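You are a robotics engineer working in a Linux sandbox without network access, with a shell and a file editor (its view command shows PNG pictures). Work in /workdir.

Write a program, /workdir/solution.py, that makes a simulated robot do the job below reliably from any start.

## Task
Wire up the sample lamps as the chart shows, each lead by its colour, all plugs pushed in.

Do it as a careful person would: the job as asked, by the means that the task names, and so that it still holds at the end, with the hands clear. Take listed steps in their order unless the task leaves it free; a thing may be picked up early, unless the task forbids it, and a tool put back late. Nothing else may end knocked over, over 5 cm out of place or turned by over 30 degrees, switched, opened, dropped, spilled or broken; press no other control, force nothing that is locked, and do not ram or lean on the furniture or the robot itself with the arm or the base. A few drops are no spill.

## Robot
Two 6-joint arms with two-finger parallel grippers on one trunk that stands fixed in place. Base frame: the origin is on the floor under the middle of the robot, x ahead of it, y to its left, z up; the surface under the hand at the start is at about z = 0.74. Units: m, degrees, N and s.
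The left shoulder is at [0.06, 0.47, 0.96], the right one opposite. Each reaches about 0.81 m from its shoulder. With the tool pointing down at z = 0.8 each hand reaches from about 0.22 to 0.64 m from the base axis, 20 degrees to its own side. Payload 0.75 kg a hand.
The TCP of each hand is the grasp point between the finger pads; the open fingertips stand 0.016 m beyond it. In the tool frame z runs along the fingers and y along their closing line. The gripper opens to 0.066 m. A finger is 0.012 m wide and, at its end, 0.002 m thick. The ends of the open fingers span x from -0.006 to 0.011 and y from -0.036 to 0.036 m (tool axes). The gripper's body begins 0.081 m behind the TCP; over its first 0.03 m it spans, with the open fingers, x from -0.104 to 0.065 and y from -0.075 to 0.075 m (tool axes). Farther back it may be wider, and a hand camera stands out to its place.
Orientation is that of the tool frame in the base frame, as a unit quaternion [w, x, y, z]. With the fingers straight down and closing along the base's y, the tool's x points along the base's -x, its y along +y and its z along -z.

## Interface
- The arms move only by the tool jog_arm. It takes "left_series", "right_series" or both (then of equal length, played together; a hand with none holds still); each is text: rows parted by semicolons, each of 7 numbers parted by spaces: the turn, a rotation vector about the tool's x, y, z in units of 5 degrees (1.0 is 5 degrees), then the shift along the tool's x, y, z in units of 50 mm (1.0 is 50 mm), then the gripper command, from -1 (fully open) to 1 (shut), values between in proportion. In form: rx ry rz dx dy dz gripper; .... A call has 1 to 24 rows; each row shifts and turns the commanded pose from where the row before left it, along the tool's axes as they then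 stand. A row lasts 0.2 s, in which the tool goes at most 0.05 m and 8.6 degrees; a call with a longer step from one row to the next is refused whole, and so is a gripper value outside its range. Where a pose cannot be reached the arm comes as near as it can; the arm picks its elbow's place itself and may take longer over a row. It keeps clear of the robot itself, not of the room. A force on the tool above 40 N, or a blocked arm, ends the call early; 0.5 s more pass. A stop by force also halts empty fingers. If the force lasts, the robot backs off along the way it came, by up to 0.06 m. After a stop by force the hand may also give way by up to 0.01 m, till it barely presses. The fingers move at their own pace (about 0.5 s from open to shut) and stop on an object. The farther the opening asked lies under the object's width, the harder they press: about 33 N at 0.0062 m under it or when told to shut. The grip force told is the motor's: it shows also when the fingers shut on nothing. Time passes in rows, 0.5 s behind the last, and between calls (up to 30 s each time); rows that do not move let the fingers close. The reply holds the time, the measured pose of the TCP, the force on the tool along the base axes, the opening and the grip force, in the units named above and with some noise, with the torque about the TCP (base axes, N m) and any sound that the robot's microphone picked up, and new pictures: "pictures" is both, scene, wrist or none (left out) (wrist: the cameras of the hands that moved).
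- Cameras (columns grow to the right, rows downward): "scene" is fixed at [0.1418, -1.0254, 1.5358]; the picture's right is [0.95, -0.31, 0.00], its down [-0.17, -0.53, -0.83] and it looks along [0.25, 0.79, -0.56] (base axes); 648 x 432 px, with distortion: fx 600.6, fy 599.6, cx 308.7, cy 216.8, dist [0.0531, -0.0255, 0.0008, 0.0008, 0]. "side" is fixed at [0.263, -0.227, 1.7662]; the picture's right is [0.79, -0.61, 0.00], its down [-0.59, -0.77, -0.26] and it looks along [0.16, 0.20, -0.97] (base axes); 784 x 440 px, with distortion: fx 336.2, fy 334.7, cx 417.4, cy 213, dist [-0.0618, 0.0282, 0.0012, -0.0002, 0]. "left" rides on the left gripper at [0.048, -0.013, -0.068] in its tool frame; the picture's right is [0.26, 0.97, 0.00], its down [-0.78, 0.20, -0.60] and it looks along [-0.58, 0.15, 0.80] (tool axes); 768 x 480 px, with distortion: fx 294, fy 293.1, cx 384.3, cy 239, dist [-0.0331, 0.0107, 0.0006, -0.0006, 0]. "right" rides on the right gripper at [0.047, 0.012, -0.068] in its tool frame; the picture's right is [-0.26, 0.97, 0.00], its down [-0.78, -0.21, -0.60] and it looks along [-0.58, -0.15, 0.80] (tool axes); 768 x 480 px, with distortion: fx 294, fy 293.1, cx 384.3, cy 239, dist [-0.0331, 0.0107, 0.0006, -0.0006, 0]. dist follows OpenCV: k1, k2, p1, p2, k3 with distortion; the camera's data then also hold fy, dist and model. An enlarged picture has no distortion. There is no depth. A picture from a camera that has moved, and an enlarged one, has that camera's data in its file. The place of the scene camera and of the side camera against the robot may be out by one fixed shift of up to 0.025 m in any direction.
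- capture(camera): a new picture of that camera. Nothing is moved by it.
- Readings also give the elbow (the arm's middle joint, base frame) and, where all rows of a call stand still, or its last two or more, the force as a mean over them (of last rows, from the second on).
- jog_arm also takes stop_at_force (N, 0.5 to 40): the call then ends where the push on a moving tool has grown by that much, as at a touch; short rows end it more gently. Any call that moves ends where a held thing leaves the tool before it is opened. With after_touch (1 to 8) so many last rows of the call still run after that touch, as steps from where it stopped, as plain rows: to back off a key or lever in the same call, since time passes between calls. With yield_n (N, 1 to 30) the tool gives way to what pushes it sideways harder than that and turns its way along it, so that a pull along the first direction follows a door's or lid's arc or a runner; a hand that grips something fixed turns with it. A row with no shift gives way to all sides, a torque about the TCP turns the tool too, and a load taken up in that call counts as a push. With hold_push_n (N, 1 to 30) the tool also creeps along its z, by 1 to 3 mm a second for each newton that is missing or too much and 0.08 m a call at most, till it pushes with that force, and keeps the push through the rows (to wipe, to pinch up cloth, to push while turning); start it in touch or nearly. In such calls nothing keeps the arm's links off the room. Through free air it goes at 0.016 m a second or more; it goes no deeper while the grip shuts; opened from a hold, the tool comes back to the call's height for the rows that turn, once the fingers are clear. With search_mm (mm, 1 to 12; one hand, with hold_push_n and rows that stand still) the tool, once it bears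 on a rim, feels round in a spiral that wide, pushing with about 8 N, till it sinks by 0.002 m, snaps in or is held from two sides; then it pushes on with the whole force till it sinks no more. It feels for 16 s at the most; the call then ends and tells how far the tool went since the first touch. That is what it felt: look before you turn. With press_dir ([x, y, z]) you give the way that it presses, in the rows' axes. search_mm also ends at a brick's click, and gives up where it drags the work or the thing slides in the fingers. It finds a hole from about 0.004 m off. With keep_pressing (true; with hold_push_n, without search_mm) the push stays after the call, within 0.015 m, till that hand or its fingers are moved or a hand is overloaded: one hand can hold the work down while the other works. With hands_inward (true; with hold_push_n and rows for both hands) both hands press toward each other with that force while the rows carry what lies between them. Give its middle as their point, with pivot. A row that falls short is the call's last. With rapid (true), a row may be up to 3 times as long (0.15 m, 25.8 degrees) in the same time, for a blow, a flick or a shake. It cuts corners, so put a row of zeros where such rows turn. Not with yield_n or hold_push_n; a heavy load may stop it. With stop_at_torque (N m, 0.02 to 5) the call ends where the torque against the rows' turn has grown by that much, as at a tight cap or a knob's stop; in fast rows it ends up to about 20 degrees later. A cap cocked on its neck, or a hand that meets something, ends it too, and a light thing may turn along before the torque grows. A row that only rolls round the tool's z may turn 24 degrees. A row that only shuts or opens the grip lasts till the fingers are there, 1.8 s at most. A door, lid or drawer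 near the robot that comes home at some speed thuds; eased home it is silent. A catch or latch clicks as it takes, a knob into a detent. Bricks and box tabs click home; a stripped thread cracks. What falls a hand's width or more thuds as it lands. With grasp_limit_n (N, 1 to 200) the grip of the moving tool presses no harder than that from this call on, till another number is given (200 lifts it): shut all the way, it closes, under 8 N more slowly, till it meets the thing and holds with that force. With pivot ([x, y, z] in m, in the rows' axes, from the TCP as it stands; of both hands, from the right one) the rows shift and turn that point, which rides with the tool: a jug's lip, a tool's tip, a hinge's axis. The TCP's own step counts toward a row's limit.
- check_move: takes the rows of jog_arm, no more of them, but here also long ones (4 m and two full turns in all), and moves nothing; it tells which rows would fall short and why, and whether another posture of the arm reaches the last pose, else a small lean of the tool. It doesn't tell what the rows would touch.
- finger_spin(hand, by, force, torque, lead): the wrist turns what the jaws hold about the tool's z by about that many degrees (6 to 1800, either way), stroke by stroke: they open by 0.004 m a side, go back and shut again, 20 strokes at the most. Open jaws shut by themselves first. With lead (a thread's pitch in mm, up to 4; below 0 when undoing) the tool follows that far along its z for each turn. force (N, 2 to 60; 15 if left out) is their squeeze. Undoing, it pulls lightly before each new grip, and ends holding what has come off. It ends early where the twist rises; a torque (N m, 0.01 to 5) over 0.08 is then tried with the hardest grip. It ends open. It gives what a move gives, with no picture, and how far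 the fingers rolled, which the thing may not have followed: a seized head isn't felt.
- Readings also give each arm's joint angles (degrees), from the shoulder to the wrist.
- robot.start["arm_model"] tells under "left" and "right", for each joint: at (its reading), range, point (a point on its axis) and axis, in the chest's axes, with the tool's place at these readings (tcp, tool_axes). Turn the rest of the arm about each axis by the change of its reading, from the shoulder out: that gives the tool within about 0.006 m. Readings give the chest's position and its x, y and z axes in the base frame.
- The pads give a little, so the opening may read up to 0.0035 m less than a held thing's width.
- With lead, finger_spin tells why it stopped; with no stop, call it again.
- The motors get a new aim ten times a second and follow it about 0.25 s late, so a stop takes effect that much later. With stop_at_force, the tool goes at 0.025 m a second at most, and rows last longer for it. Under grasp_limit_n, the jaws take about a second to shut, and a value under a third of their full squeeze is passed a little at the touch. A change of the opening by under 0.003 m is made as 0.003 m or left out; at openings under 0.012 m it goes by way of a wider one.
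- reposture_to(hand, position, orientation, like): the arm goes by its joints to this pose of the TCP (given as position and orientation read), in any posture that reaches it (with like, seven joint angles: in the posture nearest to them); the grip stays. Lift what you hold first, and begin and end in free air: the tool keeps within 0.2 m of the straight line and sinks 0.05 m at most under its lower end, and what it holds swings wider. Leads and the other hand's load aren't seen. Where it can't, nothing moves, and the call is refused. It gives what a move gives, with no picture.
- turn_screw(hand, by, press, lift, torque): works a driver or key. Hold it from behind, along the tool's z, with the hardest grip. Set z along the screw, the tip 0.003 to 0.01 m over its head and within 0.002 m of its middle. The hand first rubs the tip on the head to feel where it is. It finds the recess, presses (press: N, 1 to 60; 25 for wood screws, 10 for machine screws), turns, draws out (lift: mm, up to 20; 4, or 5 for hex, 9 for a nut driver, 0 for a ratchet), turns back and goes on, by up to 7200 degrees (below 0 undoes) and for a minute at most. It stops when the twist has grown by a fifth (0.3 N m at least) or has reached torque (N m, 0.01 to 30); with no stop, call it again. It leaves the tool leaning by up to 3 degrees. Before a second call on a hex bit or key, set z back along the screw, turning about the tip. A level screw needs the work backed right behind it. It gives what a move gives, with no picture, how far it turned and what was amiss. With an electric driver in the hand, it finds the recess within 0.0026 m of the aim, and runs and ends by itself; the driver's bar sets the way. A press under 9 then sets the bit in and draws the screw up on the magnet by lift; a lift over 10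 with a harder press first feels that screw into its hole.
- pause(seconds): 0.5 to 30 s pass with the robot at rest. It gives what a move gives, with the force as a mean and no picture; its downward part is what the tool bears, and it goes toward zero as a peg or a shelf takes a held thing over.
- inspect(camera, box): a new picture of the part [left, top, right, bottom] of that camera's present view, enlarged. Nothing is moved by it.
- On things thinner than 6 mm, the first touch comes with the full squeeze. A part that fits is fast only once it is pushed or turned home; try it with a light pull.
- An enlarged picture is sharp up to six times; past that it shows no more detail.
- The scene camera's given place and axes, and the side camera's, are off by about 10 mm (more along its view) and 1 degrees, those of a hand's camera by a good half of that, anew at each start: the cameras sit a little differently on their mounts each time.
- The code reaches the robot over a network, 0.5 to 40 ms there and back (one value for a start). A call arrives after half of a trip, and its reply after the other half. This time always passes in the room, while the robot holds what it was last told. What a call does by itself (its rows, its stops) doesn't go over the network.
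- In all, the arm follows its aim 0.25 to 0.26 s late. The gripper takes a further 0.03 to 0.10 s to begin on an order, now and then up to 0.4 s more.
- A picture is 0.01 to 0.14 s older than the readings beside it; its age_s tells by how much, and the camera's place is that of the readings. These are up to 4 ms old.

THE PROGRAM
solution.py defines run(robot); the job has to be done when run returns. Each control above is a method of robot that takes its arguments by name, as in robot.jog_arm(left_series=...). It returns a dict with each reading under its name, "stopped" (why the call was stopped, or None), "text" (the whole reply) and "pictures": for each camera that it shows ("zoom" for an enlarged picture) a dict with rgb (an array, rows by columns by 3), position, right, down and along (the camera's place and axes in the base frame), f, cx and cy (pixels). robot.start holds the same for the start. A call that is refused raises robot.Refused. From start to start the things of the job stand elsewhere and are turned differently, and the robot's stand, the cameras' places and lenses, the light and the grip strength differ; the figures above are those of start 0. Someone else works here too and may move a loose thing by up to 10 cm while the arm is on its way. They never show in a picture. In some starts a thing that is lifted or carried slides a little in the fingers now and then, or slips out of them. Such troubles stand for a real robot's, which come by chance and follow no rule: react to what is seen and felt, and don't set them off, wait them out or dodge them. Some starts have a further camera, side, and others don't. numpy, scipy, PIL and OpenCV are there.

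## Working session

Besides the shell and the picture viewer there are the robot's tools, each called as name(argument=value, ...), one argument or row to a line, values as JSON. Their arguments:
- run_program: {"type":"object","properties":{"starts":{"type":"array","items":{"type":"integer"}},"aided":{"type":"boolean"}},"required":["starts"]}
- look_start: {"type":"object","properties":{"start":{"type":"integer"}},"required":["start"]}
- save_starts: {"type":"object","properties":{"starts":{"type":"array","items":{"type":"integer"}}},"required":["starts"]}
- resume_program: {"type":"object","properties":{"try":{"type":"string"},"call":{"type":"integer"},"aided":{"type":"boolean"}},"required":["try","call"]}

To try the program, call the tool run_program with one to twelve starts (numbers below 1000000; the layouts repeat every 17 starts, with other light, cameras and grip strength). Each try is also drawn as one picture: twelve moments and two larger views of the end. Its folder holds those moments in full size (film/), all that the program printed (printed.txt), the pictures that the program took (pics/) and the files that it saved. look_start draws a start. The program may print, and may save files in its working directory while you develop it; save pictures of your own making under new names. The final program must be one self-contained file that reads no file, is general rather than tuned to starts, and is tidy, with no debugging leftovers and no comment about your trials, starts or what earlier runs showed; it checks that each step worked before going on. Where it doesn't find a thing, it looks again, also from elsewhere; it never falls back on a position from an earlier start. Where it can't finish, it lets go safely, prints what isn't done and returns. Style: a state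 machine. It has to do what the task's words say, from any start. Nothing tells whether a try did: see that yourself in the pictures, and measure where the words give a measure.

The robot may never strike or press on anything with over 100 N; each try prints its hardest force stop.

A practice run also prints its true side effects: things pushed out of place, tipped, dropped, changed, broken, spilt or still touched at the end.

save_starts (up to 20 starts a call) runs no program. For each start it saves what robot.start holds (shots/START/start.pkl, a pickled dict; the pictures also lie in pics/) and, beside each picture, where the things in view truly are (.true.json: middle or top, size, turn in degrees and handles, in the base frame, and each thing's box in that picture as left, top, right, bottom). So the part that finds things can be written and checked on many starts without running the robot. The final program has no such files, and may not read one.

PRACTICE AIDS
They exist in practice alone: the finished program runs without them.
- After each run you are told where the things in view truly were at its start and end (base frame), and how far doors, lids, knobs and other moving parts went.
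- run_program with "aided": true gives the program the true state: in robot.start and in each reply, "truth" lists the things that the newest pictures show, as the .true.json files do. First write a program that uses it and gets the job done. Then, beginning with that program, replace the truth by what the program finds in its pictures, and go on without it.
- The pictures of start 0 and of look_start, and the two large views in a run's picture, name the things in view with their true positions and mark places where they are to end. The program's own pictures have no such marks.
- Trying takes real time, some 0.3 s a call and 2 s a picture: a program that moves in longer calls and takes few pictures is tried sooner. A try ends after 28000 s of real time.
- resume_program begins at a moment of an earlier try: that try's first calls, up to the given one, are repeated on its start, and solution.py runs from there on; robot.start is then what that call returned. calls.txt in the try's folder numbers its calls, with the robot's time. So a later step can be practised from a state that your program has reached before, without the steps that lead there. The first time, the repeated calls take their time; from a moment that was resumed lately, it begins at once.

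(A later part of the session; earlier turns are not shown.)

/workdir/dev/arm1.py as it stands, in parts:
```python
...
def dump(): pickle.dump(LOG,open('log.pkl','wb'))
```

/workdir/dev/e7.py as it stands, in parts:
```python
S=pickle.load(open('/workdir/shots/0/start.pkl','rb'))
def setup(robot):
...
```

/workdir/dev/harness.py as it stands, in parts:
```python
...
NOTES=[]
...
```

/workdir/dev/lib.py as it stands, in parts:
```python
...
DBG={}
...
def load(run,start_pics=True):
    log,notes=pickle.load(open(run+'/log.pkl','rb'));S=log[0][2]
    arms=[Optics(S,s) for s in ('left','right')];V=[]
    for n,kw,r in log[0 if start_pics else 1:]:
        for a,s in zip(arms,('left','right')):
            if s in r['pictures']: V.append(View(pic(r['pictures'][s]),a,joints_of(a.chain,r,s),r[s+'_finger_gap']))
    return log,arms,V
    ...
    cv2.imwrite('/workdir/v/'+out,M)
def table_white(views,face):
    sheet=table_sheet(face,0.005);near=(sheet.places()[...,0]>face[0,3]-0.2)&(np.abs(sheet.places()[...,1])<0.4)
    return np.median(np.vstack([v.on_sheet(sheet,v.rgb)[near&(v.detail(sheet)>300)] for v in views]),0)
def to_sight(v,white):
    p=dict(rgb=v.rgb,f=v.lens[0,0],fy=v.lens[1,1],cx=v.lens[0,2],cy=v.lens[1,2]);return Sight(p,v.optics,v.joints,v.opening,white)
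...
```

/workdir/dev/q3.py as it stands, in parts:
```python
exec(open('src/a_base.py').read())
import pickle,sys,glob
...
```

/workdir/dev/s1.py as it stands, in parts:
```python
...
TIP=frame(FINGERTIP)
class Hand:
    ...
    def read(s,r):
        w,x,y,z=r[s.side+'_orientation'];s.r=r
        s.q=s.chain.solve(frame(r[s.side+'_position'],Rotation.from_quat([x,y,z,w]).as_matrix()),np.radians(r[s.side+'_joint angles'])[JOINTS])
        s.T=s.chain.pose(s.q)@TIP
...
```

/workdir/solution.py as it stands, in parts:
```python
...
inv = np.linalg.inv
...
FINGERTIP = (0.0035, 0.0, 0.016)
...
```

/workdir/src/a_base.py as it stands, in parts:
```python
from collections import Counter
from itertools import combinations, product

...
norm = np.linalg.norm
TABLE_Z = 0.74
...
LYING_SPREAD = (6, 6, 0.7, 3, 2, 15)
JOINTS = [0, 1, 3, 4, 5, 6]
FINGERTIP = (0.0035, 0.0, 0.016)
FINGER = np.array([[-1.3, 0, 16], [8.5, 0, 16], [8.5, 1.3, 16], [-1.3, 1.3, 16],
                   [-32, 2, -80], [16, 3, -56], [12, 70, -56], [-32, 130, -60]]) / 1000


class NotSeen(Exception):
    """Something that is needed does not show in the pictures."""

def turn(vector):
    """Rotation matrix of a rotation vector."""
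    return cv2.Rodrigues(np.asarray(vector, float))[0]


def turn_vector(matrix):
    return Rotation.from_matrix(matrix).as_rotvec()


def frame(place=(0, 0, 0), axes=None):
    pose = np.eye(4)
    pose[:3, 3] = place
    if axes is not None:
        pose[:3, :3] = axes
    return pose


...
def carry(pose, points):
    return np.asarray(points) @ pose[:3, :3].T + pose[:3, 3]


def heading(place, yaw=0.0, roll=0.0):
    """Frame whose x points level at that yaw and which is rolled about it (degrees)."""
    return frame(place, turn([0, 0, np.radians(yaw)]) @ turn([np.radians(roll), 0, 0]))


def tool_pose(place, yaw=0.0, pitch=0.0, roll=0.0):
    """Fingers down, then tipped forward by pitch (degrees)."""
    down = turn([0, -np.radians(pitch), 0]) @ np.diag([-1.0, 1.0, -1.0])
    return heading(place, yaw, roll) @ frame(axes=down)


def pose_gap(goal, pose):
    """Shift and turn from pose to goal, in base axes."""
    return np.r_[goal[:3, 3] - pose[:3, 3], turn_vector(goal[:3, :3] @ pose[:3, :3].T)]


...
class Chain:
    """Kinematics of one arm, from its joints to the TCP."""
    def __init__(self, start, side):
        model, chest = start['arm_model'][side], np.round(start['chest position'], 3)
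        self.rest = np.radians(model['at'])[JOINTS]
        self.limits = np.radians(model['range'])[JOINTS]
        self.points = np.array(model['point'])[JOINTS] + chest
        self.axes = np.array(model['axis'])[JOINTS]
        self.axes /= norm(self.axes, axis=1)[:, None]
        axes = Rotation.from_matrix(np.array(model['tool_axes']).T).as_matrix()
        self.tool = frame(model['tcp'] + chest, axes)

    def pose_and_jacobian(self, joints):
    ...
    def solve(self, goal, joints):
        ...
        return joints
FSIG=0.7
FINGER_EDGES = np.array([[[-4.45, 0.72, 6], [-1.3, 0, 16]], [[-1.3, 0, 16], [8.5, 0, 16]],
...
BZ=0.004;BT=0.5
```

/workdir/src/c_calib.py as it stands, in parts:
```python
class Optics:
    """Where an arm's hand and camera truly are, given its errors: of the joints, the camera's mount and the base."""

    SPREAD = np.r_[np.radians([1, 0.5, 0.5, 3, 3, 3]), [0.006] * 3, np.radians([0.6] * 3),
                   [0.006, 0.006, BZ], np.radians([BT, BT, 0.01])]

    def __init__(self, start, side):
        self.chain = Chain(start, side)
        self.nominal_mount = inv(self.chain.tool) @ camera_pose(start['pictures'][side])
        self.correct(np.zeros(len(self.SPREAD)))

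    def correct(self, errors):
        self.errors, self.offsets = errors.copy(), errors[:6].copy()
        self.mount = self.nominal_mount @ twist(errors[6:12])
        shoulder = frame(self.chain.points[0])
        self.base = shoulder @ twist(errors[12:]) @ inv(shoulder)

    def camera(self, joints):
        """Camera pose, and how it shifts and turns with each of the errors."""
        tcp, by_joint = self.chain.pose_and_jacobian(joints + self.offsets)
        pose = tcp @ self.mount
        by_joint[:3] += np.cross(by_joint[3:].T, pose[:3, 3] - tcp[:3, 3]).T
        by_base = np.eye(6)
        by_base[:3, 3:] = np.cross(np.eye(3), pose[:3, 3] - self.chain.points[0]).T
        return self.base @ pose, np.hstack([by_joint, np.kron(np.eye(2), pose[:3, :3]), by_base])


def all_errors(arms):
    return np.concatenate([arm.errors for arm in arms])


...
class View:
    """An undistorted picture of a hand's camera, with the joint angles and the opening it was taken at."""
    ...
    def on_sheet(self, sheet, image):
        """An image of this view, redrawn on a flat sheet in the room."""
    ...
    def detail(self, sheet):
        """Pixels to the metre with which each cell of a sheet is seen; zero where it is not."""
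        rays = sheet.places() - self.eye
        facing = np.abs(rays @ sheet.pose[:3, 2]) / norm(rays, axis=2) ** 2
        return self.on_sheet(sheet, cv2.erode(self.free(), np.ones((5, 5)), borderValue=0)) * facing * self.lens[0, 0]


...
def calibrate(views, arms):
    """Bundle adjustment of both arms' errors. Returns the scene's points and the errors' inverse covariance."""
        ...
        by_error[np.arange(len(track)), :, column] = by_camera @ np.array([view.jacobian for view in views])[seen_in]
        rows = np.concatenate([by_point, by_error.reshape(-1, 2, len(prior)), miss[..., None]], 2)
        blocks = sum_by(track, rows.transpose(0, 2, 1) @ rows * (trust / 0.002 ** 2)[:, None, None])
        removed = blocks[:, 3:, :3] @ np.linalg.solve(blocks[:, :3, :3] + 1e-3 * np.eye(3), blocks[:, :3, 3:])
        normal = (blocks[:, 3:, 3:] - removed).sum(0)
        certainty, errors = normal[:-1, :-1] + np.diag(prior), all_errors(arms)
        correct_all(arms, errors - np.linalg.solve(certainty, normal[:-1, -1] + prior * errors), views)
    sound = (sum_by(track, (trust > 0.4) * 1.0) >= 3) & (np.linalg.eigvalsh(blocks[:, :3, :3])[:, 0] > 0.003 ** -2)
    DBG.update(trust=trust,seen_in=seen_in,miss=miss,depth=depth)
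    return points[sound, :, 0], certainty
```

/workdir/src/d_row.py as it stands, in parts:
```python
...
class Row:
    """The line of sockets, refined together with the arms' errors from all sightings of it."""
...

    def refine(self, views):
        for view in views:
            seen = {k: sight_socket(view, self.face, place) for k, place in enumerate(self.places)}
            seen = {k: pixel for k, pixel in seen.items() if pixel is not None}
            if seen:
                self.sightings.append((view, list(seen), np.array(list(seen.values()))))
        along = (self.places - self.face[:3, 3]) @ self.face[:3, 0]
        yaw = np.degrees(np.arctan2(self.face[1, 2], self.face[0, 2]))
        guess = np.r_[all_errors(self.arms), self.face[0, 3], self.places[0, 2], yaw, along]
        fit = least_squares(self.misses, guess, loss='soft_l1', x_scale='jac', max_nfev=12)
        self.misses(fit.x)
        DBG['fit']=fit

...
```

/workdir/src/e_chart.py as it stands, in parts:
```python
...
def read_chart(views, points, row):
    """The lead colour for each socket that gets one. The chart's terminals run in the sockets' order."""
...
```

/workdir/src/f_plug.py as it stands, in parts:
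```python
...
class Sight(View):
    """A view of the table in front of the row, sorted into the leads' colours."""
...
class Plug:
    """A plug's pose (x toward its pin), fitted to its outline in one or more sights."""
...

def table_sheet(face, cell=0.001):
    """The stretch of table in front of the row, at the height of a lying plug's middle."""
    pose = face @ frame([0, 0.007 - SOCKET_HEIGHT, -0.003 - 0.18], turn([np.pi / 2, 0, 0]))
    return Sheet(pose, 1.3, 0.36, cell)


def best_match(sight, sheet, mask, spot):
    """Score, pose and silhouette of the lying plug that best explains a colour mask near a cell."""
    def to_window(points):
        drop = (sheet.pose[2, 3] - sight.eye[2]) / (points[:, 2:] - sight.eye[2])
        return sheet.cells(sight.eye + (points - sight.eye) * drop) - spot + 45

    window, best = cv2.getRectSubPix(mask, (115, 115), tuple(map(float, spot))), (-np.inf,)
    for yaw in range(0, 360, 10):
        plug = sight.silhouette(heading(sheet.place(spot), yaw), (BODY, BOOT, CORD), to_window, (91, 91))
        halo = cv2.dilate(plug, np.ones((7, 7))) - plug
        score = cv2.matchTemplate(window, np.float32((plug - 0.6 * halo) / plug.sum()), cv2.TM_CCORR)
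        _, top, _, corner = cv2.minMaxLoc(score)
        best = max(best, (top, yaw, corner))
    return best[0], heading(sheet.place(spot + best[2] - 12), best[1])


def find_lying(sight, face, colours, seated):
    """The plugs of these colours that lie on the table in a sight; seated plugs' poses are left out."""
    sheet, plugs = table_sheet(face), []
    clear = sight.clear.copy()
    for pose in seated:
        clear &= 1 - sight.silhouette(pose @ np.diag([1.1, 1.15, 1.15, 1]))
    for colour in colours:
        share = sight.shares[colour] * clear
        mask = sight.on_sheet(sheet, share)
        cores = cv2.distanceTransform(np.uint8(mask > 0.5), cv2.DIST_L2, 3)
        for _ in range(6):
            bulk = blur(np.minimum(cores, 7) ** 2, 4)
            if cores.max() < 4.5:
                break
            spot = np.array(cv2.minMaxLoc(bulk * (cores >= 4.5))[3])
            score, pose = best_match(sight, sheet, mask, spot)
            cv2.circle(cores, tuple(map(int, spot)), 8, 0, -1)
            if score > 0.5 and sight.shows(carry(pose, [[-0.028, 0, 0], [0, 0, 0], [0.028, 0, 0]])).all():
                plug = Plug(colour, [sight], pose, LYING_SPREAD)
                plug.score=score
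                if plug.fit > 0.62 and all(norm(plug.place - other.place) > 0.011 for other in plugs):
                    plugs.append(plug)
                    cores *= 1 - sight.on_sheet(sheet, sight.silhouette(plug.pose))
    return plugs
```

View /workdir/v/m1.png

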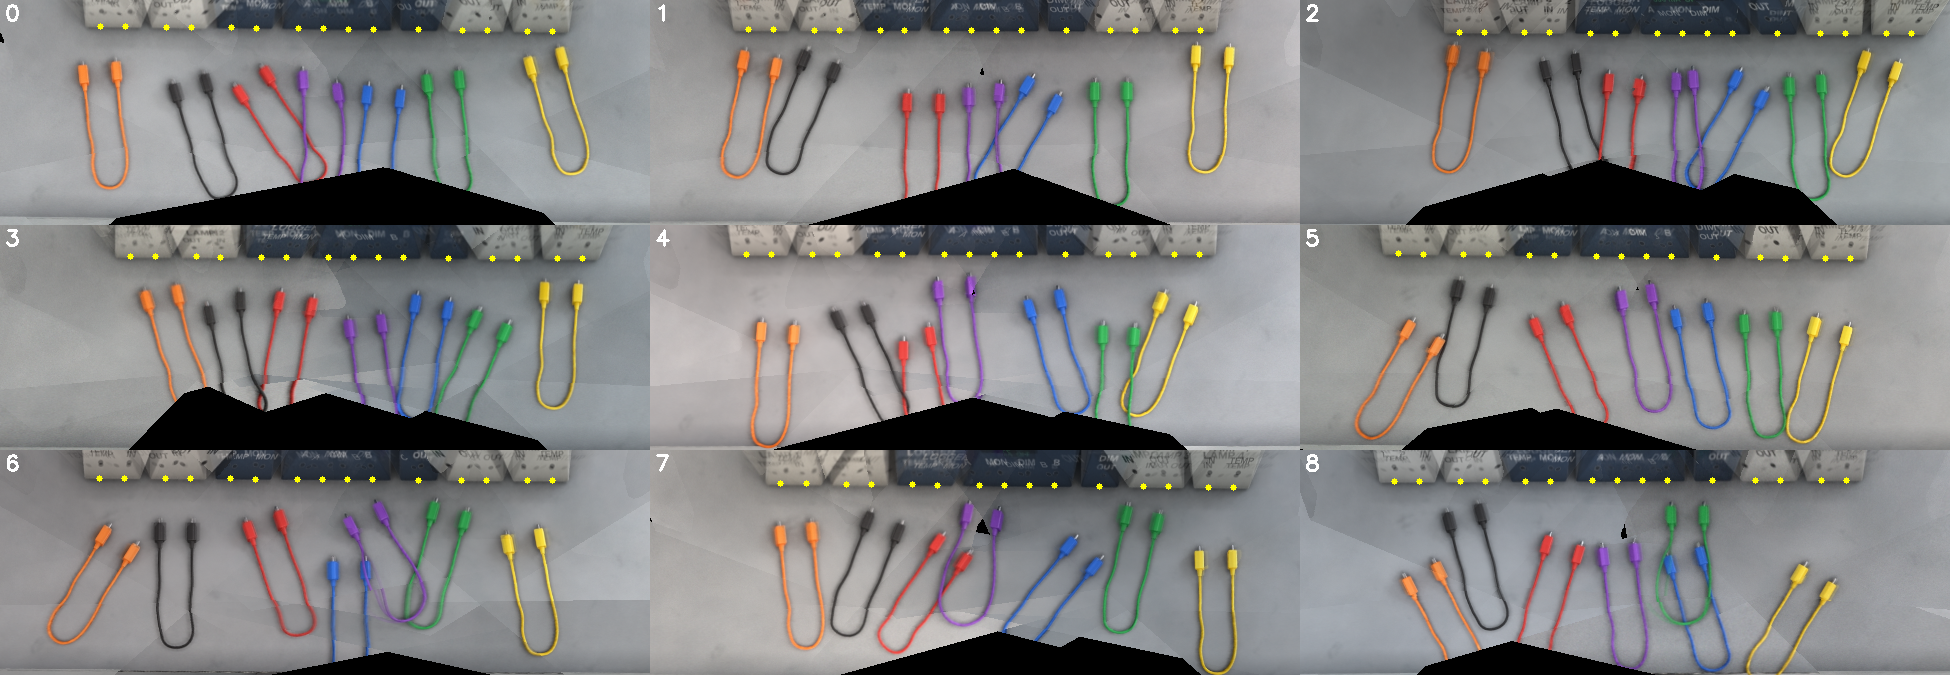

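View /workdir/v/m2.png

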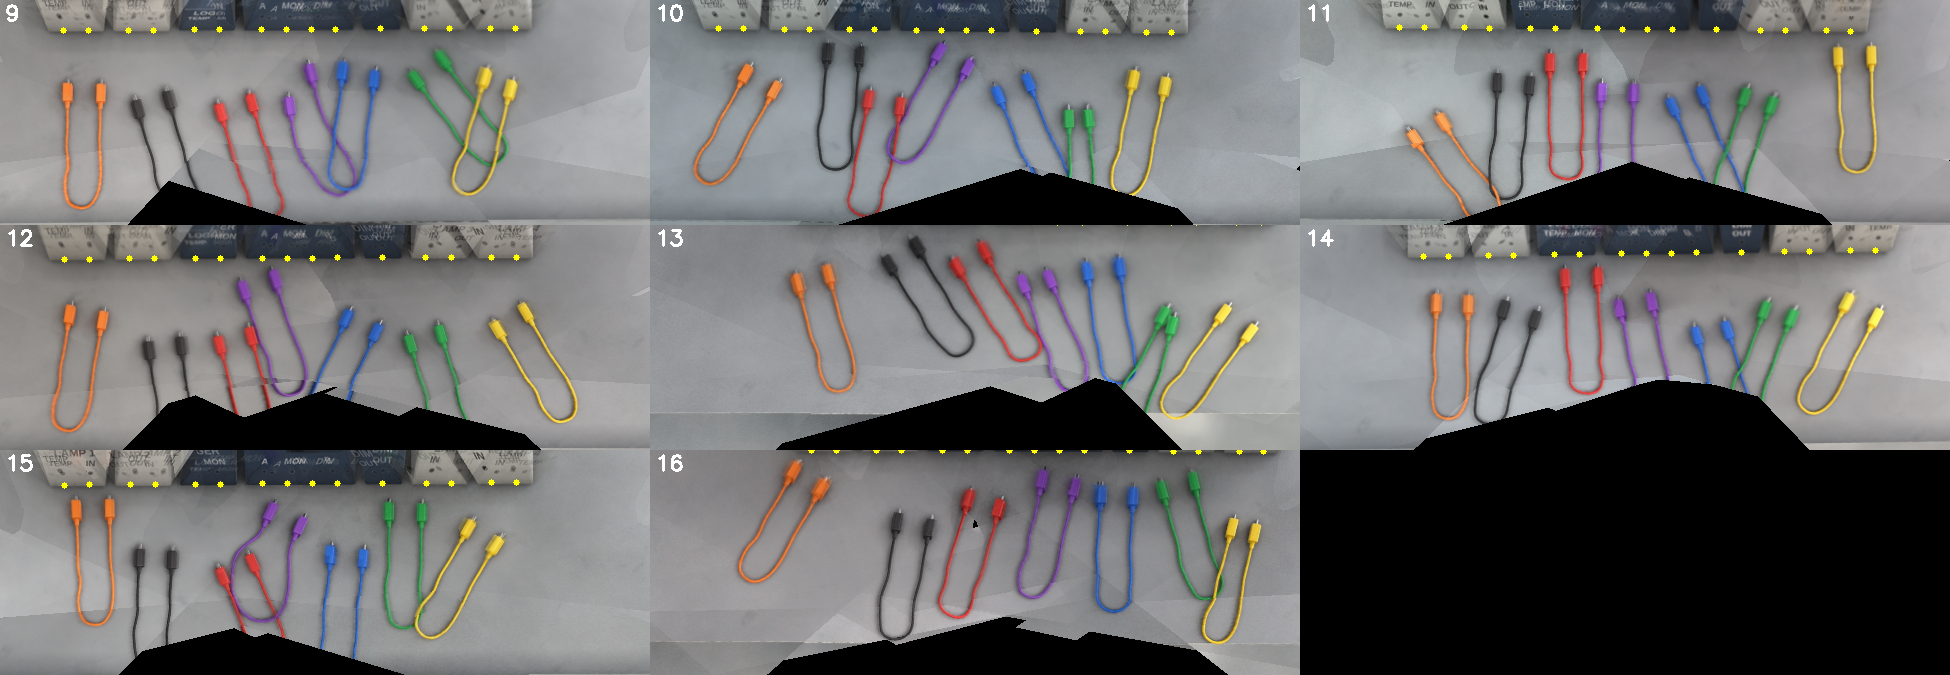

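```bash
cd /workdir; ls runs/009_start0/pics runs/008_start0/pics | head -70 | tr '\n' ' '; cat runs/009_start0/calls.txt | cut -c1-200 | tail -22; python3 - <<'E'
import pickle
log,notes=pickle.load(open('runs/011_start103/log.pkl','rb'))
print([k for k in log[5][2]]);print(log[5][2]['text'])
E
```

```text
runs/008_start0/pics: 000_left.json 000_left.png 000_right.json 000_right.png 000_scene.json 000_scene.png 000_side.json 000_side.png 006_zoom.json 006_zoom.png 008_zoom.json 008_zoom.png 009_zoom.json 009_zoom.png 012_zoom.json 012_zoom.png 017_zoom.json 017_zoom.png 018_zoom.json 018_zoom.png 019_zoom.json 019_zoom.png 032_zoom.json 032_zoom.png 033_zoom.json 033_zoom.png 035_zoom.json 035_zoom.png 038_zoom.json 038_zoom.png 039_zoom.json 039_zoom.png  runs/009_start0/pics: 000_left.json 000_left.png 000_right.json 000_right.png 000_scene.json 000_scene.png 000_side.json 000_side.png 019_zoom.json 019_zoom.png 041_zoom.json 041_zoom.png 042_zoom.json 042_zoom.png 053_zoom.json 053_zoom.png 083_zoom.json 083_zoom.png 116_zoom.json 116_zoom.png 148_zoom.json 148_zoom.png 176_zoom.json 176_zoom.png 207_zoom.json 207_zoom.png 236_zoom.json 236_zoom.png 265_zoom.json 265_zoom.png 296_zoom.json 296_zoom.png 241 225.6 s jog_arm
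242 226.3 s jog_arm
243 227.1 s jog_arm
244 227.8 s jog_arm
245 228.5 s jog_arm
246 229.3 s jog_arm
247 230.0 s jog_arm
248 230.8 s jog_arm
249 231.5 s jog_arm
250 232.3 s jog_arm
251 233.0 s jog_arm
252 234.0 s jog_arm
253 234.8 s jog_arm
254 235.5 s jog_arm
255 236.2 s jog_arm
256 237.0 s jog_arm
257 237.7 s jog_arm
258 238.5 s jog_arm
259 239.2 s jog_arm
260 240.0 s jog_arm
261 240.7 s jog_arm
262 240.8 s inspect
['stopped', 'text', 'time_s', 'left_position', 'left_orientation', 'left_wrist_force', 'left_mean force', 'left_ft_torque', 'left_finger_gap', 'left_grasp_force', 'left_joint angles', 'left_elbow', 'right_position', 'right_orientation', 'right_wrist_force', 'right_mean force', 'right_ft_torque', 'right_finger_gap', 'right_grasp_force', 'right_joint angles', 'right_elbow', "left joints allow a turn about the tool's z of", 'chest position', 'chest axes', 'pictures']
time_s: 9.4
left_position: [0.3911, 0.3283, 0.8827]
left_orientation: [0.375, -0.162, 0.91, 0.067]
left_wrist_force: [1.6, 0.1, 4.0]
left_mean force: [1.82, -0.21, 3.43]
left_ft_torque: [-0.22, 0.14, -0.11]
left_finger_gap: 0.066
left_grasp_force: 0.0
left_joint angles: [43.8, 4.5, 0.0, 135.5, -70.8, 42.1, 120.4]
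left_elbow: [0.1202, 0.413, 1.2541]
right_position: [0.3006, -0.4194, 1.0113]
right_orientation: [0.076, 0.0, 0.997, -0.003]
right_wrist_force: [5.9, 1.1, 2.1]
right_mean force: [5.79, 2.04, 1.91]
right_ft_torque: [0.01, 0.19, -0.06]
right_finger_gap: 0.066
right_grasp_force: 0.0
right_joint angles: [13.8, -26.3, 0.0, 125.2, -2.5, 72.8, 14.4]
right_elbow: [-0.017, -0.4892, 1.2551]
left joints allow a turn about the tool's z of: [290.0, -50.0]
chest position: [0.0002, -0.0001, 0.9601]
chest axes: [[1.0, 0.0, 0.0], [0.0, 1.0, 0.0], [0.0, 0.0, 1.0]]
```

View /workdir/start0/pics/000_right.png

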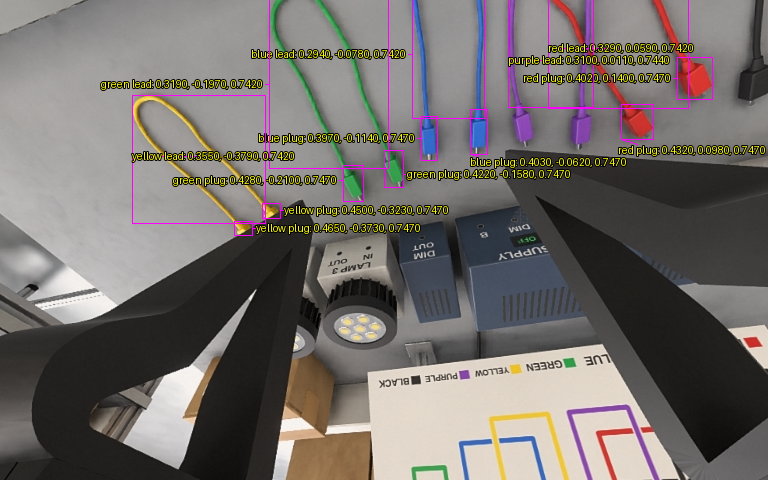

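```bash
cd /workdir; cat > dev/q10.py <<'E'
exec(open('/workdir/dev/lib.py').read())
np.set_printoptions(precision=0,suppress=True)
S=pickle.load(open('shots/0/start.pkl','rb'));c=Chain(S,'right');TIP=frame(FINGERTIP)
def ik(T):
    T=T@inv(TIP);q=c.solve(T,np.radians([np.degrees(np.arctan2(T[1,3]+.47,T[0,3]-.06)),20,110,0,40,20]))
    if abs(q[3])>np.pi/2: q=q+[0,0,0,-np.pi*np.sign(q[3]),-2*q[4],np.pi*np.sign(q[3])]
    return np.degrees(q)
for pitch in (15,25):
  for yaw in (-30,0,30):
    print('pitch',pitch,'yaw',yaw)
    for x in (0.33,0.40,0.47):
        print('  ',x,*['%4d,%4d |'%tuple(ik(tool_pose([x,y,0.744],yaw,pitch))[3:5]) for y in (-0.46,-0.38,-0.30,-0.22,-0.14,-0.06)])
print('insert')
for pitch,roll in ((15,0),(20,0),(25,0),(25,15),(25,-15)):
    print(pitch,roll,*['%4d,%4d |'%tuple(ik(tool_pose([0.49,y,0.767],0,pitch,roll))[3:5]) for y in (-0.46,-0.38,-0.30,-0.22,-0.14,-0.06)])
E
python3 dev/q10.py
```

```text
pitch 15 yaw -30
   0.33  -52,  11 |  -43,  18 |  -33,  26 |  -26,  34 |  -21,  44 |  -18,  55 |
   0.4  -31,  17 |  -31,  22 |  -27,  30 |  -23,  38 |  -20,  47 |  -17,  59 |
   0.47  -21,  24 |  -22,  29 |  -22,  35 |  -20,  43 |  -18,  53 |  -16,  67 |
pitch 15 yaw 0
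   0.33  -13,   2 |  -43,   8 |  -36,  15 |  -28,  23 |  -23,  32 |  -19,  43 |
   0.4   -2,  11 |  -18,  13 |  -22,  19 |  -21,  27 |  -19,  36 |  -16,  47 |
   0.47   -1,  19 |   -9,  21 |  -14,  26 |  -15,  33 |  -15,  42 |  -13,  53 |
pitch 15 yaw 30
   0.33   53,  10 |   35,   6 |   -4,   8 |  -14,  15 |  -14,  23 |  -13,  33 |
   0.4   30,  16 |   18,  14 |    3,  15 |   -5,  21 |   -8,  28 |   -9,  38 |
   0.47   20,  23 |   13,  22 |    5,  23 |    0,  28 |   -4,  35 |   -5,  45 |
pitch 25 yaw -30
   0.33   72, -18 |  -76,  23 |  -55,  30 |  -42,  38 |  -34,  47 |  -29,  58 |
   0.4  -82,  16 |  -64,  23 |  -50,  30 |  -40,  39 |  -33,  49 |  -28,  60 |
   0.47  -57,  18 |  -50,  25 |  -43,  33 |  -36,  42 |  -31,  52 |  -27,  66 |
pitch 25 yaw 0
   0.33    5, -15 |   47, -14 |   89, -16 |  -62,  22 |  -46,  30 |  -36,  40 |
   0.4    9,  -5 |   72,  -8 |  -71,  14 |  -52,  21 |  -40,  30 |  -33,  41 |
   0.47  -14,   3 |  -50,   8 |  -46,  15 |  -39,  23 |  -33,  33 |  -28,  44 |
pitch 25 yaw 30
   0.33  -64, -17 |  -30, -13 |    8,  -8 |   81,  -7 |  -52,  13 |  -36,  22 |
   0.4   87,  14 |  -73,  -8 |  -69,  -2 |  -35,   5 |  -30,  14 |  -24,  24 |
   0.47   58,  16 |   54,  11 |   27,   8 |   -3,  12 |  -13,  19 |  -15,  29 |
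insert
15 0    0,  25 |   -7,  27 |  -11,  31 |  -13,  38 |  -13,  46 |  -12,  58 |
20 0   -1,  17 |  -14,  19 |  -20,  25 |  -21,  32 |  -20,  41 |  -18,  53 |
25 0   -4,   9 |  -28,  12 |  -34,  19 |  -32,  27 |  -29,  36 |  -25,  48 |
25 15   61,  18 |   59,  12 |   34,   8 |   -2,  10 |  -15,  18 |  -18,  27 |
25 -15  -60,  20 |  -53,  28 |  -46,  36 |  -40,  45 |  -34,  55 |  -30,  69 |
```

```bash
cd /workdir; python3 - <<'E'
import re
p='src/a_base.py';s=open(p).read()
s=s[:s.index('FSIG=0.7')]
s=s.replace("""[-32, 130, -60]]) / 1000
""","""[-32, 130, -60]]) / 1000
FINGER_EDGES = np.array([[[-4.45, 0.72, 6], [-1.3, 0, 16]], [[-1.3, 0, 16], [8.5, 0, 16]],
                         [[8.5, 1.3, 16], [8.7, 8.4, 8]]]) / 1000
""")
open(p,'w').write(s)
p='src/c_calib.py';s=open(p).read()
s=s.replace("[0.006, 0.006, BZ], np.radians([BT, BT, 0.01])","[0.006, 0.006, 0.004], np.radians([0.5, 0.5, 0.01])")
s=s.replace("    DBG.update(trust=trust,seen_in=seen_in,miss=miss,depth=depth)\n","    DBG.update(trust=trust,seen_in=seen_in,miss=miss,depth=depth) #DEV\n")
open(p,'w').write(s)
p='src/d_row.py';s=open(p).read()
s=s.replace("/ FSIG)","/ 0.7)")
s=re.sub(r"(DBG\[.*)\n",r"\1 #DEV\n",s)
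open(p,'w').write(s)
p='src/f_plug.py';s=open(p).read()
s=re.sub(r"(DBG\[.*)\n",r"\1 #DEV\n",s)
s=s.replace("plug.score=score\n","plug.score=score #DEV\n")
s=s.replace('''def best_match(''','''def table_white(views, face):
    """The table's colour in these views of one camera."""
    sheet = table_sheet(face, 0.005)
    places = sheet.places()
    near = (places[..., 0] > face[0, 3] - 0.2) & (np.abs(places[..., 1]) < 0.4)
    return np.median(np.vstack([view.on_sheet(sheet, view.rgb)[near & (view.detail(sheet) > 300)] for view in views]), 0)


def best_match(''')
s=s.replace("if score > 0.5 and","if score > 0.58 and")
open(p,'w').write(s)
p='dev/lib.py';s=open(p).read()
s=s[:s.index('def table_white')]+s[s.index('def to_sight'):]
s=s.replace("[a-f]_*","[a-i]_*")
open(p,'w').write(s)
E
cat > src/g_hand.py <<'E'


class Hand:
    """One arm. Its poses are those of the point between the fingertips, where that truly is."""

    TIP = frame(FINGERTIP)
    FRICTION = np.radians([0.12, 0.62, 0.36, 0.2, 0.22, 0.16])
    SAG = np.radians([0, 0.8, 0.38, 0.16, -0.05, 0])
    STIFFNESS = np.degrees([3.0, 3.0, 5.0, 0.7, 1.5, 0.7])

    def __init__(self, robot, side):
        self.robot, self.side, self.sign = robot, side, 1 if side == 'left' else -1
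        self.optics = Optics(robot.start, side)
        self.chain = self.optics.chain
        self.read(robot.start)
        self.command, self.grip, self.sag = self.joints, -1.0, self.SAG
        self.white = None

    def read(self, reply):
        w, x, y, z = reply[self.side + '_orientation']
        tcp = frame(reply[self.side + '_position'], Rotation.from_quat([x, y, z, w]).as_matrix())
        self.joints = self.chain.solve(tcp, np.radians(reply[self.side + '_joint angles'])[JOINTS])
        self.opening = reply[self.side + '_finger_gap']

    def pose_at(self, joints):
        return self.optics.base @ self.chain.pose(joints + self.optics.offsets) @ self.TIP

    @property
    def pose(self):
        return self.pose_at(self.joints)

    def joints_for(self, pose, near):
        """The joint angles for a pose that lie nearest to the given ones; None if it is out of reach."""
        tcp = inv(self.optics.base) @ pose @ inv(self.TIP)
        x, y, _ = tcp[:3, 3] - self.chain.points[0]
        seed = np.r_[np.arctan2(-self.sign * y, x), np.radians([20, 110, 0, 40, 20])]
        joints = self.chain.solve(tcp, seed)
        if norm(pose_gap(tcp, self.chain.pose(joints))) > 1e-4:
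            return None
        flipped = joints + [0, 0, 0, np.pi, -2 * joints[4], np.pi]
        both = (np.array([joints, self.chain.solve(tcp, flipped)]) - self.optics.offsets + np.pi) % (2 * np.pi) - np.pi
        low, high = self.chain.limits.T
        allowed = [angles for angles in both if np.minimum(angles - low, high - angles).min() > np.radians(2)]
        return min(allowed, key=lambda angles: norm(angles - near), default=None)

    def send(self, commands, **options):
        """Take the commanded pose through these joint angles."""
        rows, last = [], self.command
        for joints in commands:
            whole = pose_gap(self.chain.pose(joints), self.chain.pose(last))
            parts = int(max(norm(whole[:3]) / 0.045, np.degrees(norm(whole[3:])) / 8)) + 1
            poses = [self.chain.pose(between) for between in np.linspace(last, joints, parts + 1)]
            for step in map(np.matmul, map(inv, poses), poses[1:]):
                row = *np.degrees(turn_vector(step[:3, :3])) / 5, *step[:3, 3] / 0.05, self.grip
                rows.append(' '.join(f'{value:.5f}' for value in row))
            last = joints
        q0=self.joints #DEV
        for first in range(0, len(rows), 24):
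            reply = self.robot.jog_arm(**{self.side + '_series': '; '.join(rows[first:first + 24])}, **options)
            self.read(reply)
            NOTES.append(('send',self.side,len(REC.log)-1,q0,self.joints,last,self.sag)) #DEV
            if reply['stopped']:
                self.command = self.joints
                raise Stopped(reply['stopped'])
        self.command = last

    def route(self, start, end, pace):
        """Joint angles along a straight line of the fingertips, with the wrist's joints turning evenly."""
        here, there = self.pose_at(start)[:3, 3], self.pose_at(end)[:3, 3]
        count = int(max(norm(there - here), 0.2 * np.abs(end - start).max()) / pace) + 1
        route = np.linspace(start, end, count + 1)[1:]
        for joints, place in zip(route[:-1], np.linspace(here, there, count + 1)[1:]):
            for _ in range(3):
                jacobian = self.chain.pose_and_jacobian(joints + self.optics.offsets)[1]
                joints[:3] += np.linalg.solve(jacobian[:3, :3], place - self.pose_at(joints)[:3, 3])
        return list(route)

    def move(self, *poses, pace=0.03, within=np.inf):
        """Go through poses at pace (metres a row), making up for friction and sag, and settle on the last."""
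        for _ in range(4):
            route = [self.joints]
            for pose in poses:
                end = self.joints_for(pose, route[-1])
                if end is None:
                    raise Stopped('out of reach')
                route += self.route(route[-1], end, pace)
            commands = list(route[1:] + np.sign(np.diff(route, axis=0)) * self.FRICTION - self.sag)
            self.send(commands + commands[-1:] * 2)
            self.sag = self.SAG + np.clip(self.sag + self.joints - route[-1] - self.SAG, -0.012, 0.012)
            gap, poses = pose_gap(poses[-1], self.pose), poses[-1:]
            if within<1: say('   gap',gap[:3]*1000,np.degrees(gap[3:]),level=2) #DEV
            if norm(gap * [1, 1, 1, 0.04, 0.04, 0.04]) < within:
                break

    def push(self, pose, force, point):
        """Aim so far beyond a pose that the soft joints bear on a point with that force."""
        joints = self.joints_for(pose, self.joints)
        if joints is None:
            raise Stopped('out of reach')
        tcp, jacobian = self.chain.pose_and_jacobian(joints + self.optics.offsets)
        torques = jacobian.T @ np.r_[force, np.cross(point - carry(self.optics.base, tcp[:3, 3]), force)]
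        ways = np.sign(np.linalg.lstsq(jacobian, np.r_[force, 0, 0, 0], rcond=0.01)[0])
        command = joints + ways * self.FRICTION - self.sag + torques / self.STIFFNESS
        self.send([(self.command + command) / 2, command, command, command])

    def set_opening(self, opening):
        self.grip = float(np.clip(1 - opening / 0.033, -1, 1))
        self.send([self.command])

    def set_posture(self, pose):
        """Go to a pose in free air by the joints, which also makes the commanded pose known again."""
        joints = self.joints_for(pose, self.chain.rest)
        tcp = self.chain.pose(joints)
        x, y, z, w = Rotation.from_matrix(tcp[:3, :3]).as_quat().tolist()
        self.read(self.robot.reposture_to(hand=self.side, position=tcp[:3, 3].tolist(), orientation=[w, x, y, z],
                                          like=np.insert(np.degrees(joints), 2, 0).tolist()))
        self.command, self.sag = joints, self.SAG

    def look(self):
        reply = self.robot.capture(camera=self.side)
        self.read(reply)
        taken = reply['pictures'][self.side], self.optics, self.joints, self.opening
        return View(*taken) if self.white is None else Sight(*taken, self.white)
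E
python3 - <<'E'
p='/workdir/src/a_base.py';s=open(p).read()
s=s.replace('''def turn(vector)''','''class Stopped(Exception):
    """A move did not reach its end."""


def turn(vector)''')
open(p,'w').write(s)
import pickle,numpy as np
S=pickle.load(open('/workdir/shots/0/start.pkl','rb'));print(S['arm_model']['left']['axis'],S['arm_model']['left']['at'])
E
```

```text
[[0.0, 0.0, -1.0], [0.7653, 0.6437, 0.0], [0.0, 0.0, 0.0], [0.7653, 0.6437, 0.0], [-0.6334, 0.753, -0.1785], [0.7652, 0.6437, 0.0003], [0.0071, -0.0088, 0.9999]] [49.93, 6.54, 0.0, 73.18, -0.02, 100.93, 49.85]
```

```bash
cd /workdir; cat > src/h_plan.py <<'E'


HOME = 0.0135
POSTURES = (22, 0), (16, 0), (25, 10), (25, 18), (30, 24)
HAND_HULL = np.array([(x, y, -0.097) for x in np.linspace(-0.107, 0.062, 8) for y in np.linspace(-0.075, 0.075, 7)]
                     + [(x * (0.005 - 0.3 * z), y * (0.018 - 0.45 * z), z)
                        for x, y, z in product((1, -1), (1, -1), np.linspace(-0.097, 0, 6))])


def seat(row, socket, roll=0.0, out=0.0):
    """Pose of a plug that is home in a socket, or that far out."""
    return heading(row.places[socket], row.yaw, roll) @ frame([-HOME - out, 0, 0])


def finger_pose(pitch, along=-0.002):
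    """Where the fingertips go on a plug, in the plug's frame."""
    return tool_pose([along, 0, -0.0025], 0, pitch)


def strain(hand, row, pose):
    """How awkward a pose is for an arm; infinite if it is out of reach or too near the units."""
    hull = carry(pose, HAND_HULL)
    touches = ((hull - row.face[:3, 3]) @ row.face[:3, 2] > -0.004) & (hull[:, 2] < TABLE_Z + 0.105)
    joints = None if touches.any() else hand.joints_for(pose, hand.chain.rest)
    if joints is None:
        return np.inf
    angles = np.degrees(joints)
    return (max(angles[1] - 52, 0) / 10) ** 2 + (max(18 - abs(angles[4]), 0) / 10) ** 2 + max(abs(angles[3]) - 70, 0) / 30


@dataclass
class Job:
    """Take a plug to a socket or, with no socket, lay it down where it is easier to take."""

    cost: float
    hand: Hand
    plug: Plug
    pitch: float
    target: np.ndarray
    socket: int = None


def cheapest(jobs):
    return min((job for job in jobs if np.isfinite(job.cost)), key=lambda job: job.cost, default=None)


def insertions(hands, row, plug, socket):
    for hand, (pitch, roll) in product(hands, POSTURES):
        target, fingers = seat(row, socket, -hand.sign * roll), finger_pose(pitch)
        cost = strain(hand, row, target @ fingers) + roll / 30 + abs(pitch - 22) / 30
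        if np.isfinite(cost):
            yield Job(cost + strain(hand, row, plug.level @ fingers), hand, plug, pitch, target, socket)


def relays(hands, row, plug, socket, others):
    taker = min(hands, key=lambda hand: -hand.sign * row.places[socket, 1])
    spots = [heading([x, y, TABLE_Z + 0.007]) for x in np.arange(0.35, row.face[0, 3] - 0.07, 0.02)
             for y in np.arange(-0.08, 0.081, 0.01)]
    crowding = [sum(np.exp(-(norm((spot[:3, 3] - other.place) * [0.5, 1, 0]) / 0.025) ** 2) for other in others)
                for spot in spots]
    for hand in hands:
        cost = 5 + strain(hand, row, plug.level @ finger_pose(15))
        for spot, crowd in zip(spots, crowding):
            if np.isfinite(cost) and crowd < min(crowding) + 0.3:
                yield Job(cost + 10 * crowd + strain(hand, row, spot @ finger_pose(15))
                          + strain(taker, row, spot @ finger_pose(25)), hand, plug, 15, spot)


def distance_to_line(point, start, end):
    way = (end - start)[:2]
    return norm((point - start)[:2] - way * np.clip((point - start)[:2] @ way / (way @ way), 0, 1))


def choose_job(hands, row, lying, empty, failures):
    """The next job: the easiest one that lays its cord over the fewest other plugs."""
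    jobs = []
    for colour in set(empty.values()):
        sockets = sorted(socket for socket in empty if empty[socket] == colour)
        plugs = sorted((plug for plug in lying if plug.colour == colour), key=lambda plug: -plug.place[1])
        for plug, socket in zip(plugs, sockets) if len(plugs) == len(sockets) else product(plugs, sockets):
            others = [other for other in lying if other is not plug]
            job = cheapest(insertions(hands, row, plug, socket))
            if job is None or job.cost > 5:
                job = cheapest([*relays(hands, row, plug, socket, others)] + [job] * (job is not None))
            if job is not None:
                start = seat(row, socket)[:3, 3]
                bend, end = seat(row, socket, out=0.05)[:3, 3], carry(plug.level, [-0.08, 0, 0])
                gaps = np.array([min(distance_to_line(other.place, start, bend),
                                     distance_to_line(other.place, bend, end)) for other in others])
                job.cost = (0.2 * job.cost + np.exp(-(gaps / 0.025) ** 2).sum() + 2 * norm(start - plug.place)
                            + failures[colour])
                jobs.append(job)
    return cheapest(jobs)
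E
cat > src/i_states.py <<'E'


SURVEY_POSES = ((0.37, 0.38, 0.92, -10, 0, 0), (0.40, 0.33, 0.87, 20, 45, 0), (0.39, 0.33, 0.89, -40, 15, 0),
                (0.37, 0.24, 0.92, 30, 0, 0), (0.40, 0.22, 0.86, 10, 45, 15), (0.40, 0.15, 0.88, 40, 25, 0),
                (0.37, 0.10, 0.92, -20, 5, 0), (0.41, 0.07, 0.86, 0, 45, -10), (0.40, 0.06, 1.0, 0, 80, 0),
                (0.36, 0.18, 0.97, -10, 30, 0))
PARKED = 0.3, 0.42, 1.0, 0, 10, 0
WATCH_POSES = (0.37, 0.26, 0.99, 0, -8, 0), (0.33, 0.24, 0.93, 0, -15, 0), (0.42, 0.24, 0.93, 0, -5, 0)


def on_own_side(hand, x, y, z, yaw, pitch, roll):
    """A pose that is given for the left hand, mirrored for the right one."""
    return tool_pose([x, hand.sign * y, z], hand.sign * yaw, pitch, hand.sign * roll)


class State(Enum):
    SURVEY = auto()
    LOOK = auto()
    APPROACH = auto()
    GRASP = auto()
    CARRY = auto()
    INSERT = auto()
    RELEASE = auto()
    RECOVER = auto()
    INSPECT = auto()
    DONE = auto()


class Wiring:
    """The state machine: each state has a method of its name, which returns the next state."""

    def __init__(self, robot):
        self.robot, self.hands = robot, [Hand(robot, 'left'), Hand(robot, 'right')]
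        self.row = self.wanted = self.job = self.held = None
        self.seated, self.failures, self.searches = {}, Counter(), 0

    def run(self):
        state = State.SURVEY
        for _ in range(400):
            if state is State.DONE:
                break
            try:
                state = getattr(self, state.name.lower())()
            except (Stopped, NotSeen) as trouble:
                say('TROUBLE',state.name,repr(trouble)) #DEV
                state = State.RECOVER

    def survey(self):
        views = [View(self.robot.start['pictures'][hand.side], hand.optics, hand.joints, hand.opening)
                 for hand in self.hands]
        for hand in self.hands:
            hand.set_posture(on_own_side(hand, *PARKED))
        for hand in self.hands:
            for pose in SURVEY_POSES:
                hand.move(on_own_side(hand, *pose))
                views.append(hand.look())
            hand.move(on_own_side(hand, *PARKED))
        arms = [hand.optics for hand in self.hands]
        points, certainty = calibrate(views, arms)
        self.row = Row(views, arms, certainty)
        self.wanted = read_chart(views, points, self.row)
        for hand in self.hands:
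            hand.white = table_white([view for view in views if view.optics is hand.optics], self.row.face)
        NOTES.append(('cal',[a.errors for a in arms],self.row.face,self.row.places,self.wanted,[h.white for h in self.hands])) #DEV
        return State.LOOK

    def look(self):
        empty = {socket: colour for socket, colour in self.wanted.items() if socket not in self.seated}
        if len(self.seated)>=MAXP or sum(self.failures.values())>MAXF: return State.INSPECT #DEV
        if not empty or self.searches >= len(WATCH_POSES):
            return State.INSPECT
        found = []
        for hand in self.hands:
            watch = on_own_side(hand, *WATCH_POSES[self.searches])
            if norm(pose_gap(watch, hand.pose)) > 0.03:
                hand.move(watch)
        for hand in self.hands:
            sight = hand.look()
            plugs = find_lying(sight, self.row.face, set(empty.values()), self.seated.values())
            found += [(norm(plug.place - sight.eye), plug) for plug in plugs]
        lying = []
        for _, plug in sorted(found, key=lambda item: item[0]):
            if all(norm(plug.place - other.place) > 0.011 for other in lying):
                lying.append(plug)
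        self.job = choose_job(self.hands, self.row, lying, empty, self.failures)
        self.searches = 0 if self.job else self.searches + 1
        j=self.job;say(f'look {len(lying)}/{len(empty)}',*([j.hand.side,j.plug.colour,j.plug.place*1000,round(j.plug.yaw),'->',j.socket,j.pitch,round(j.cost,1)] if j else [])) #DEV
        return State.APPROACH if self.job else State.LOOK

    def approach(self):
        job, hand = self.job, self.job.hand
        hand.set_opening(0.028)
        for _ in range(3):
            hand.move(job.plug.level @ finger_pose(job.pitch) @ frame([0, 0, -0.045]), within=0.003)
            sight = hand.look()
            plug = Plug(job.plug.colour, [sight], job.plug.pose, LYING_SPREAD)
            say('  hover',plug.change[:3]*1000,np.degrees(plug.change[3:]),round(plug.fit,2),level=2) #DEV
            if plug.fit > 0.55:
                job.plug = plug
                return State.GRASP
        raise NotSeen('the plug where it lay')

    def grasp(self):
        job, hand = self.job, self.job.hand
        fingers = job.plug.level @ finger_pose(job.pitch)
        hand.move(fingers @ frame([0, 0, -0.015]), pace=0.015, within=0.0012)
        hand.move(fingers, pace=0.008, within=0.0012)
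        hand.set_opening(0)
        say('  grip',hand.opening,level=2) #DEV
        if not 0.0105 < hand.opening < 0.0145:
            raise NotSeen('the plug alone between the fingers')
        self.held = between_pads(inv(hand.pose) @ job.plug.level)
        return State.CARRY

    def carry(self):
        job, hand = self.job, self.job.hand
        goal = job.target @ frame([-0.018 * (job.socket is not None), 0, 0]) @ inv(self.held)
        ends = [hand.pose, goal]
        high = [frame([pose[0, 3] - 0.015, pose[1, 3], TABLE_Z + 0.06], pose[:3, :3]) for pose in ends]
        hand.move(*high, pace=0.02)
        hand.move(goal, pace=0.012, within=0.002)
        return State.RELEASE if job.socket is None else State.INSERT

    def see_held(self):
        hand = self.job.hand
        sight = hand.look()
        plug = Plug(self.job.plug.colour, [sight], hand.pose @ self.held, HELD_SPREAD)
        say('  held',plug.change[:3]*1000,np.degrees(plug.change[3:]),round(plug.fit,2),level=2) #DEV
        NOTES.append(('held',hand.side,len(REC.log)-1,plug.colour,hand.pose @ self.held,plug.pose)) #DEV
        self.held = between_pads(inv(hand.pose) @ plug.pose)

    def insert(self):
        job, hand = self.job, self.job.hand
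        self.see_held()
        home, axis = job.target @ inv(self.held), job.target[:3, 0]
        hand.move(frame(-0.013 * axis) @ home, pace=0.005, within=0.0008)
        for force in (1, 8, 14, 19, 24, 28):
            hand.push(frame(-0.004 * axis) @ home, force * axis, job.target[:3, 3])
            gap = inv(job.target) @ hand.pose @ self.held
            say('  push',force,gap[:3,3]*1000,np.degrees(turn_vector(gap[:3,:3])),np.array(REC.log[-1][2][hand.side+'_mean force']),{k:v for k,v in REC.log[-1][2].items() if 'sound' in k or 'heard' in k},level=2) #DEV
            if gap[0, 3] > -0.001 and force > 10:
                break
        hand.push(hand.pose, 1e-3 * axis, job.target[:3, 3])
        self.see_held()
        return State.RELEASE

    def release(self):
        job, hand = self.job, self.job.hand
        hand.set_opening(0.024)
        hand.move(hand.pose @ frame([0, 0, -0.045]), pace=0.012)
        if job.socket is not None:
            plug = Plug(job.plug.colour, [hand.look()], job.target, SEATED_SPREAD)
            say('  seated',plug.change[:3]*1000,np.degrees(plug.change[3:]),round(plug.fit,2)) #DEV
            NOTES.append(('seated',hand.side,len(REC.log)-1,plug.colour,job.target,plug.pose)) #DEV
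            self.seated[job.socket] = plug.pose
        hand.set_opening(0.066)
        return State.LOOK

    def recover(self):
        hand = self.job.hand
        self.failures[self.job.plug.colour] += 1
        hand.set_opening(0.026)
        hand.move(hand.pose @ frame([0, 0, -0.045]), pace=0.012)
        hand.set_opening(0.066)
        return State.LOOK

    def inspect(self):
        for hand in self.hands:
            hand.move(on_own_side(hand, *WATCH_POSES[0]))
            hand.look()
        return State.DONE


def run(robot):
    Wiring(robot).run()
E
python3 - <<'E'
p='/workdir/src/a_base.py';s=open(p).read()
s=s.replace("from itertools","from dataclasses import dataclass\nfrom enum import Enum, auto\nfrom itertools")
s=s.replace("JOINTS = ","HELD_SPREAD = (3, 0.5, 3, 1, 6, 1)\nSEATED_SPREAD = (4, 1, 1, 8, 2, 2)\nJOINTS = ")
open(p,'w').write(s)
p='/workdir/src/f_plug.py';s=open(p).read()
s=s.replace('''

def table_sheet(''','''
    @property
    def level(self):
        return heading(self.place, self.yaw)


def between_pads(pose):
    """A plug's pose in the hand's frame, squared up by the pads."""
    along = pose[:3, 0] * [1, 0, 1] / norm(pose[::2, 0])
    across = np.array([0, np.sign(pose[1, 1]), 0])
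    return frame(pose[:3, 3] * [1, 0, 1], np.c_[along, across, np.cross(along, across)])


def table_sheet(''')
open(p,'w').write(s)
p='/workdir/src/d_row.py';s=open(p).read()
s=s.replace('''        yaw = np.degrees(np.arctan2(self.face[1, 2], self.face[0, 2]))
        guess = np.r_[all_errors(self.arms), self.face[0, 3], self.places[0, 2], yaw, along]''','''        guess = np.r_[all_errors(self.arms), self.face[0, 3], self.places[0, 2], self.yaw, along]''')
s=s.replace('''    def refine(self, views):''','''    @property
    def yaw(self):
        return np.degrees(np.arctan2(self.face[1, 2], self.face[0, 2]))

    def refine(self, views):''')
open(p,'w').write(s)
E
cat > dev/harness.py <<'E'

# ---- development harness ----
import pickle as _pickle, time as _time
np.set_printoptions(precision=1, suppress=True, linewidth=200)
NOTES=[];DBG={};LINES=[]
def say(*a,level=1):
    t=f'[{len(REC.log)-1}] '+' '.join(str(x) for x in a);LINES.append(t)
    if level<=VERB: print(t)
class _Rec:
    def __init__(s,robot):
        s._r=robot;s.start=robot.start;s.Refused=robot.Refused;s.log=[('start',{},s._slim(robot.start))]
    def _slim(s,r):
        r=dict(r);P={}
        for k,p in (r.get('pictures') or {}).items():
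            p=dict(p);p['png']=cv2.imencode('.png',p.pop('rgb'))[1];P[k]=p
        r['pictures']=P;return r
    def __getattr__(s,n):
        f=getattr(s._r,n)
        def g(**kw):
            r=f(**kw);s.log.append((n,kw,s._slim(r)));return r
        return g
_run=run
def run(robot):
    global REC
    REC=_Rec(robot);t=_time.process_time()
    try: _run(REC)
    finally:
        _pickle.dump((REC.log,NOTES),open('log.pkl','wb'));open('lines.txt','w').write('\n'.join(LINES)+'\n')
        print('calls',len(REC.log),'time',REC.log[-1][2].get('time_s'),'cpu',round(_time.process_time()-t))
E
cat > dev/build.sh <<'E'
#!/bin/bash
# build.sh dev "VERB=1;MAXP=14;MAXF=9"  |  build.sh final
cd /workdir
if [ "$1" = final ]; then cat src/[a-z]_*.py | grep -v '#DEV' > solution.py
else (cat src/[a-z]_*.py dev/harness.py; echo "VERB=0;MAXP=14;MAXF=99"; echo "$2") > solution.py; fi
python3 -m py_compile solution.py && wc -l solution.py
E
chmod +x dev/build.sh; dev/build.sh dev "VERB=2;MAXP=3;MAXF=1"
```

```text
1111 solution.py
```

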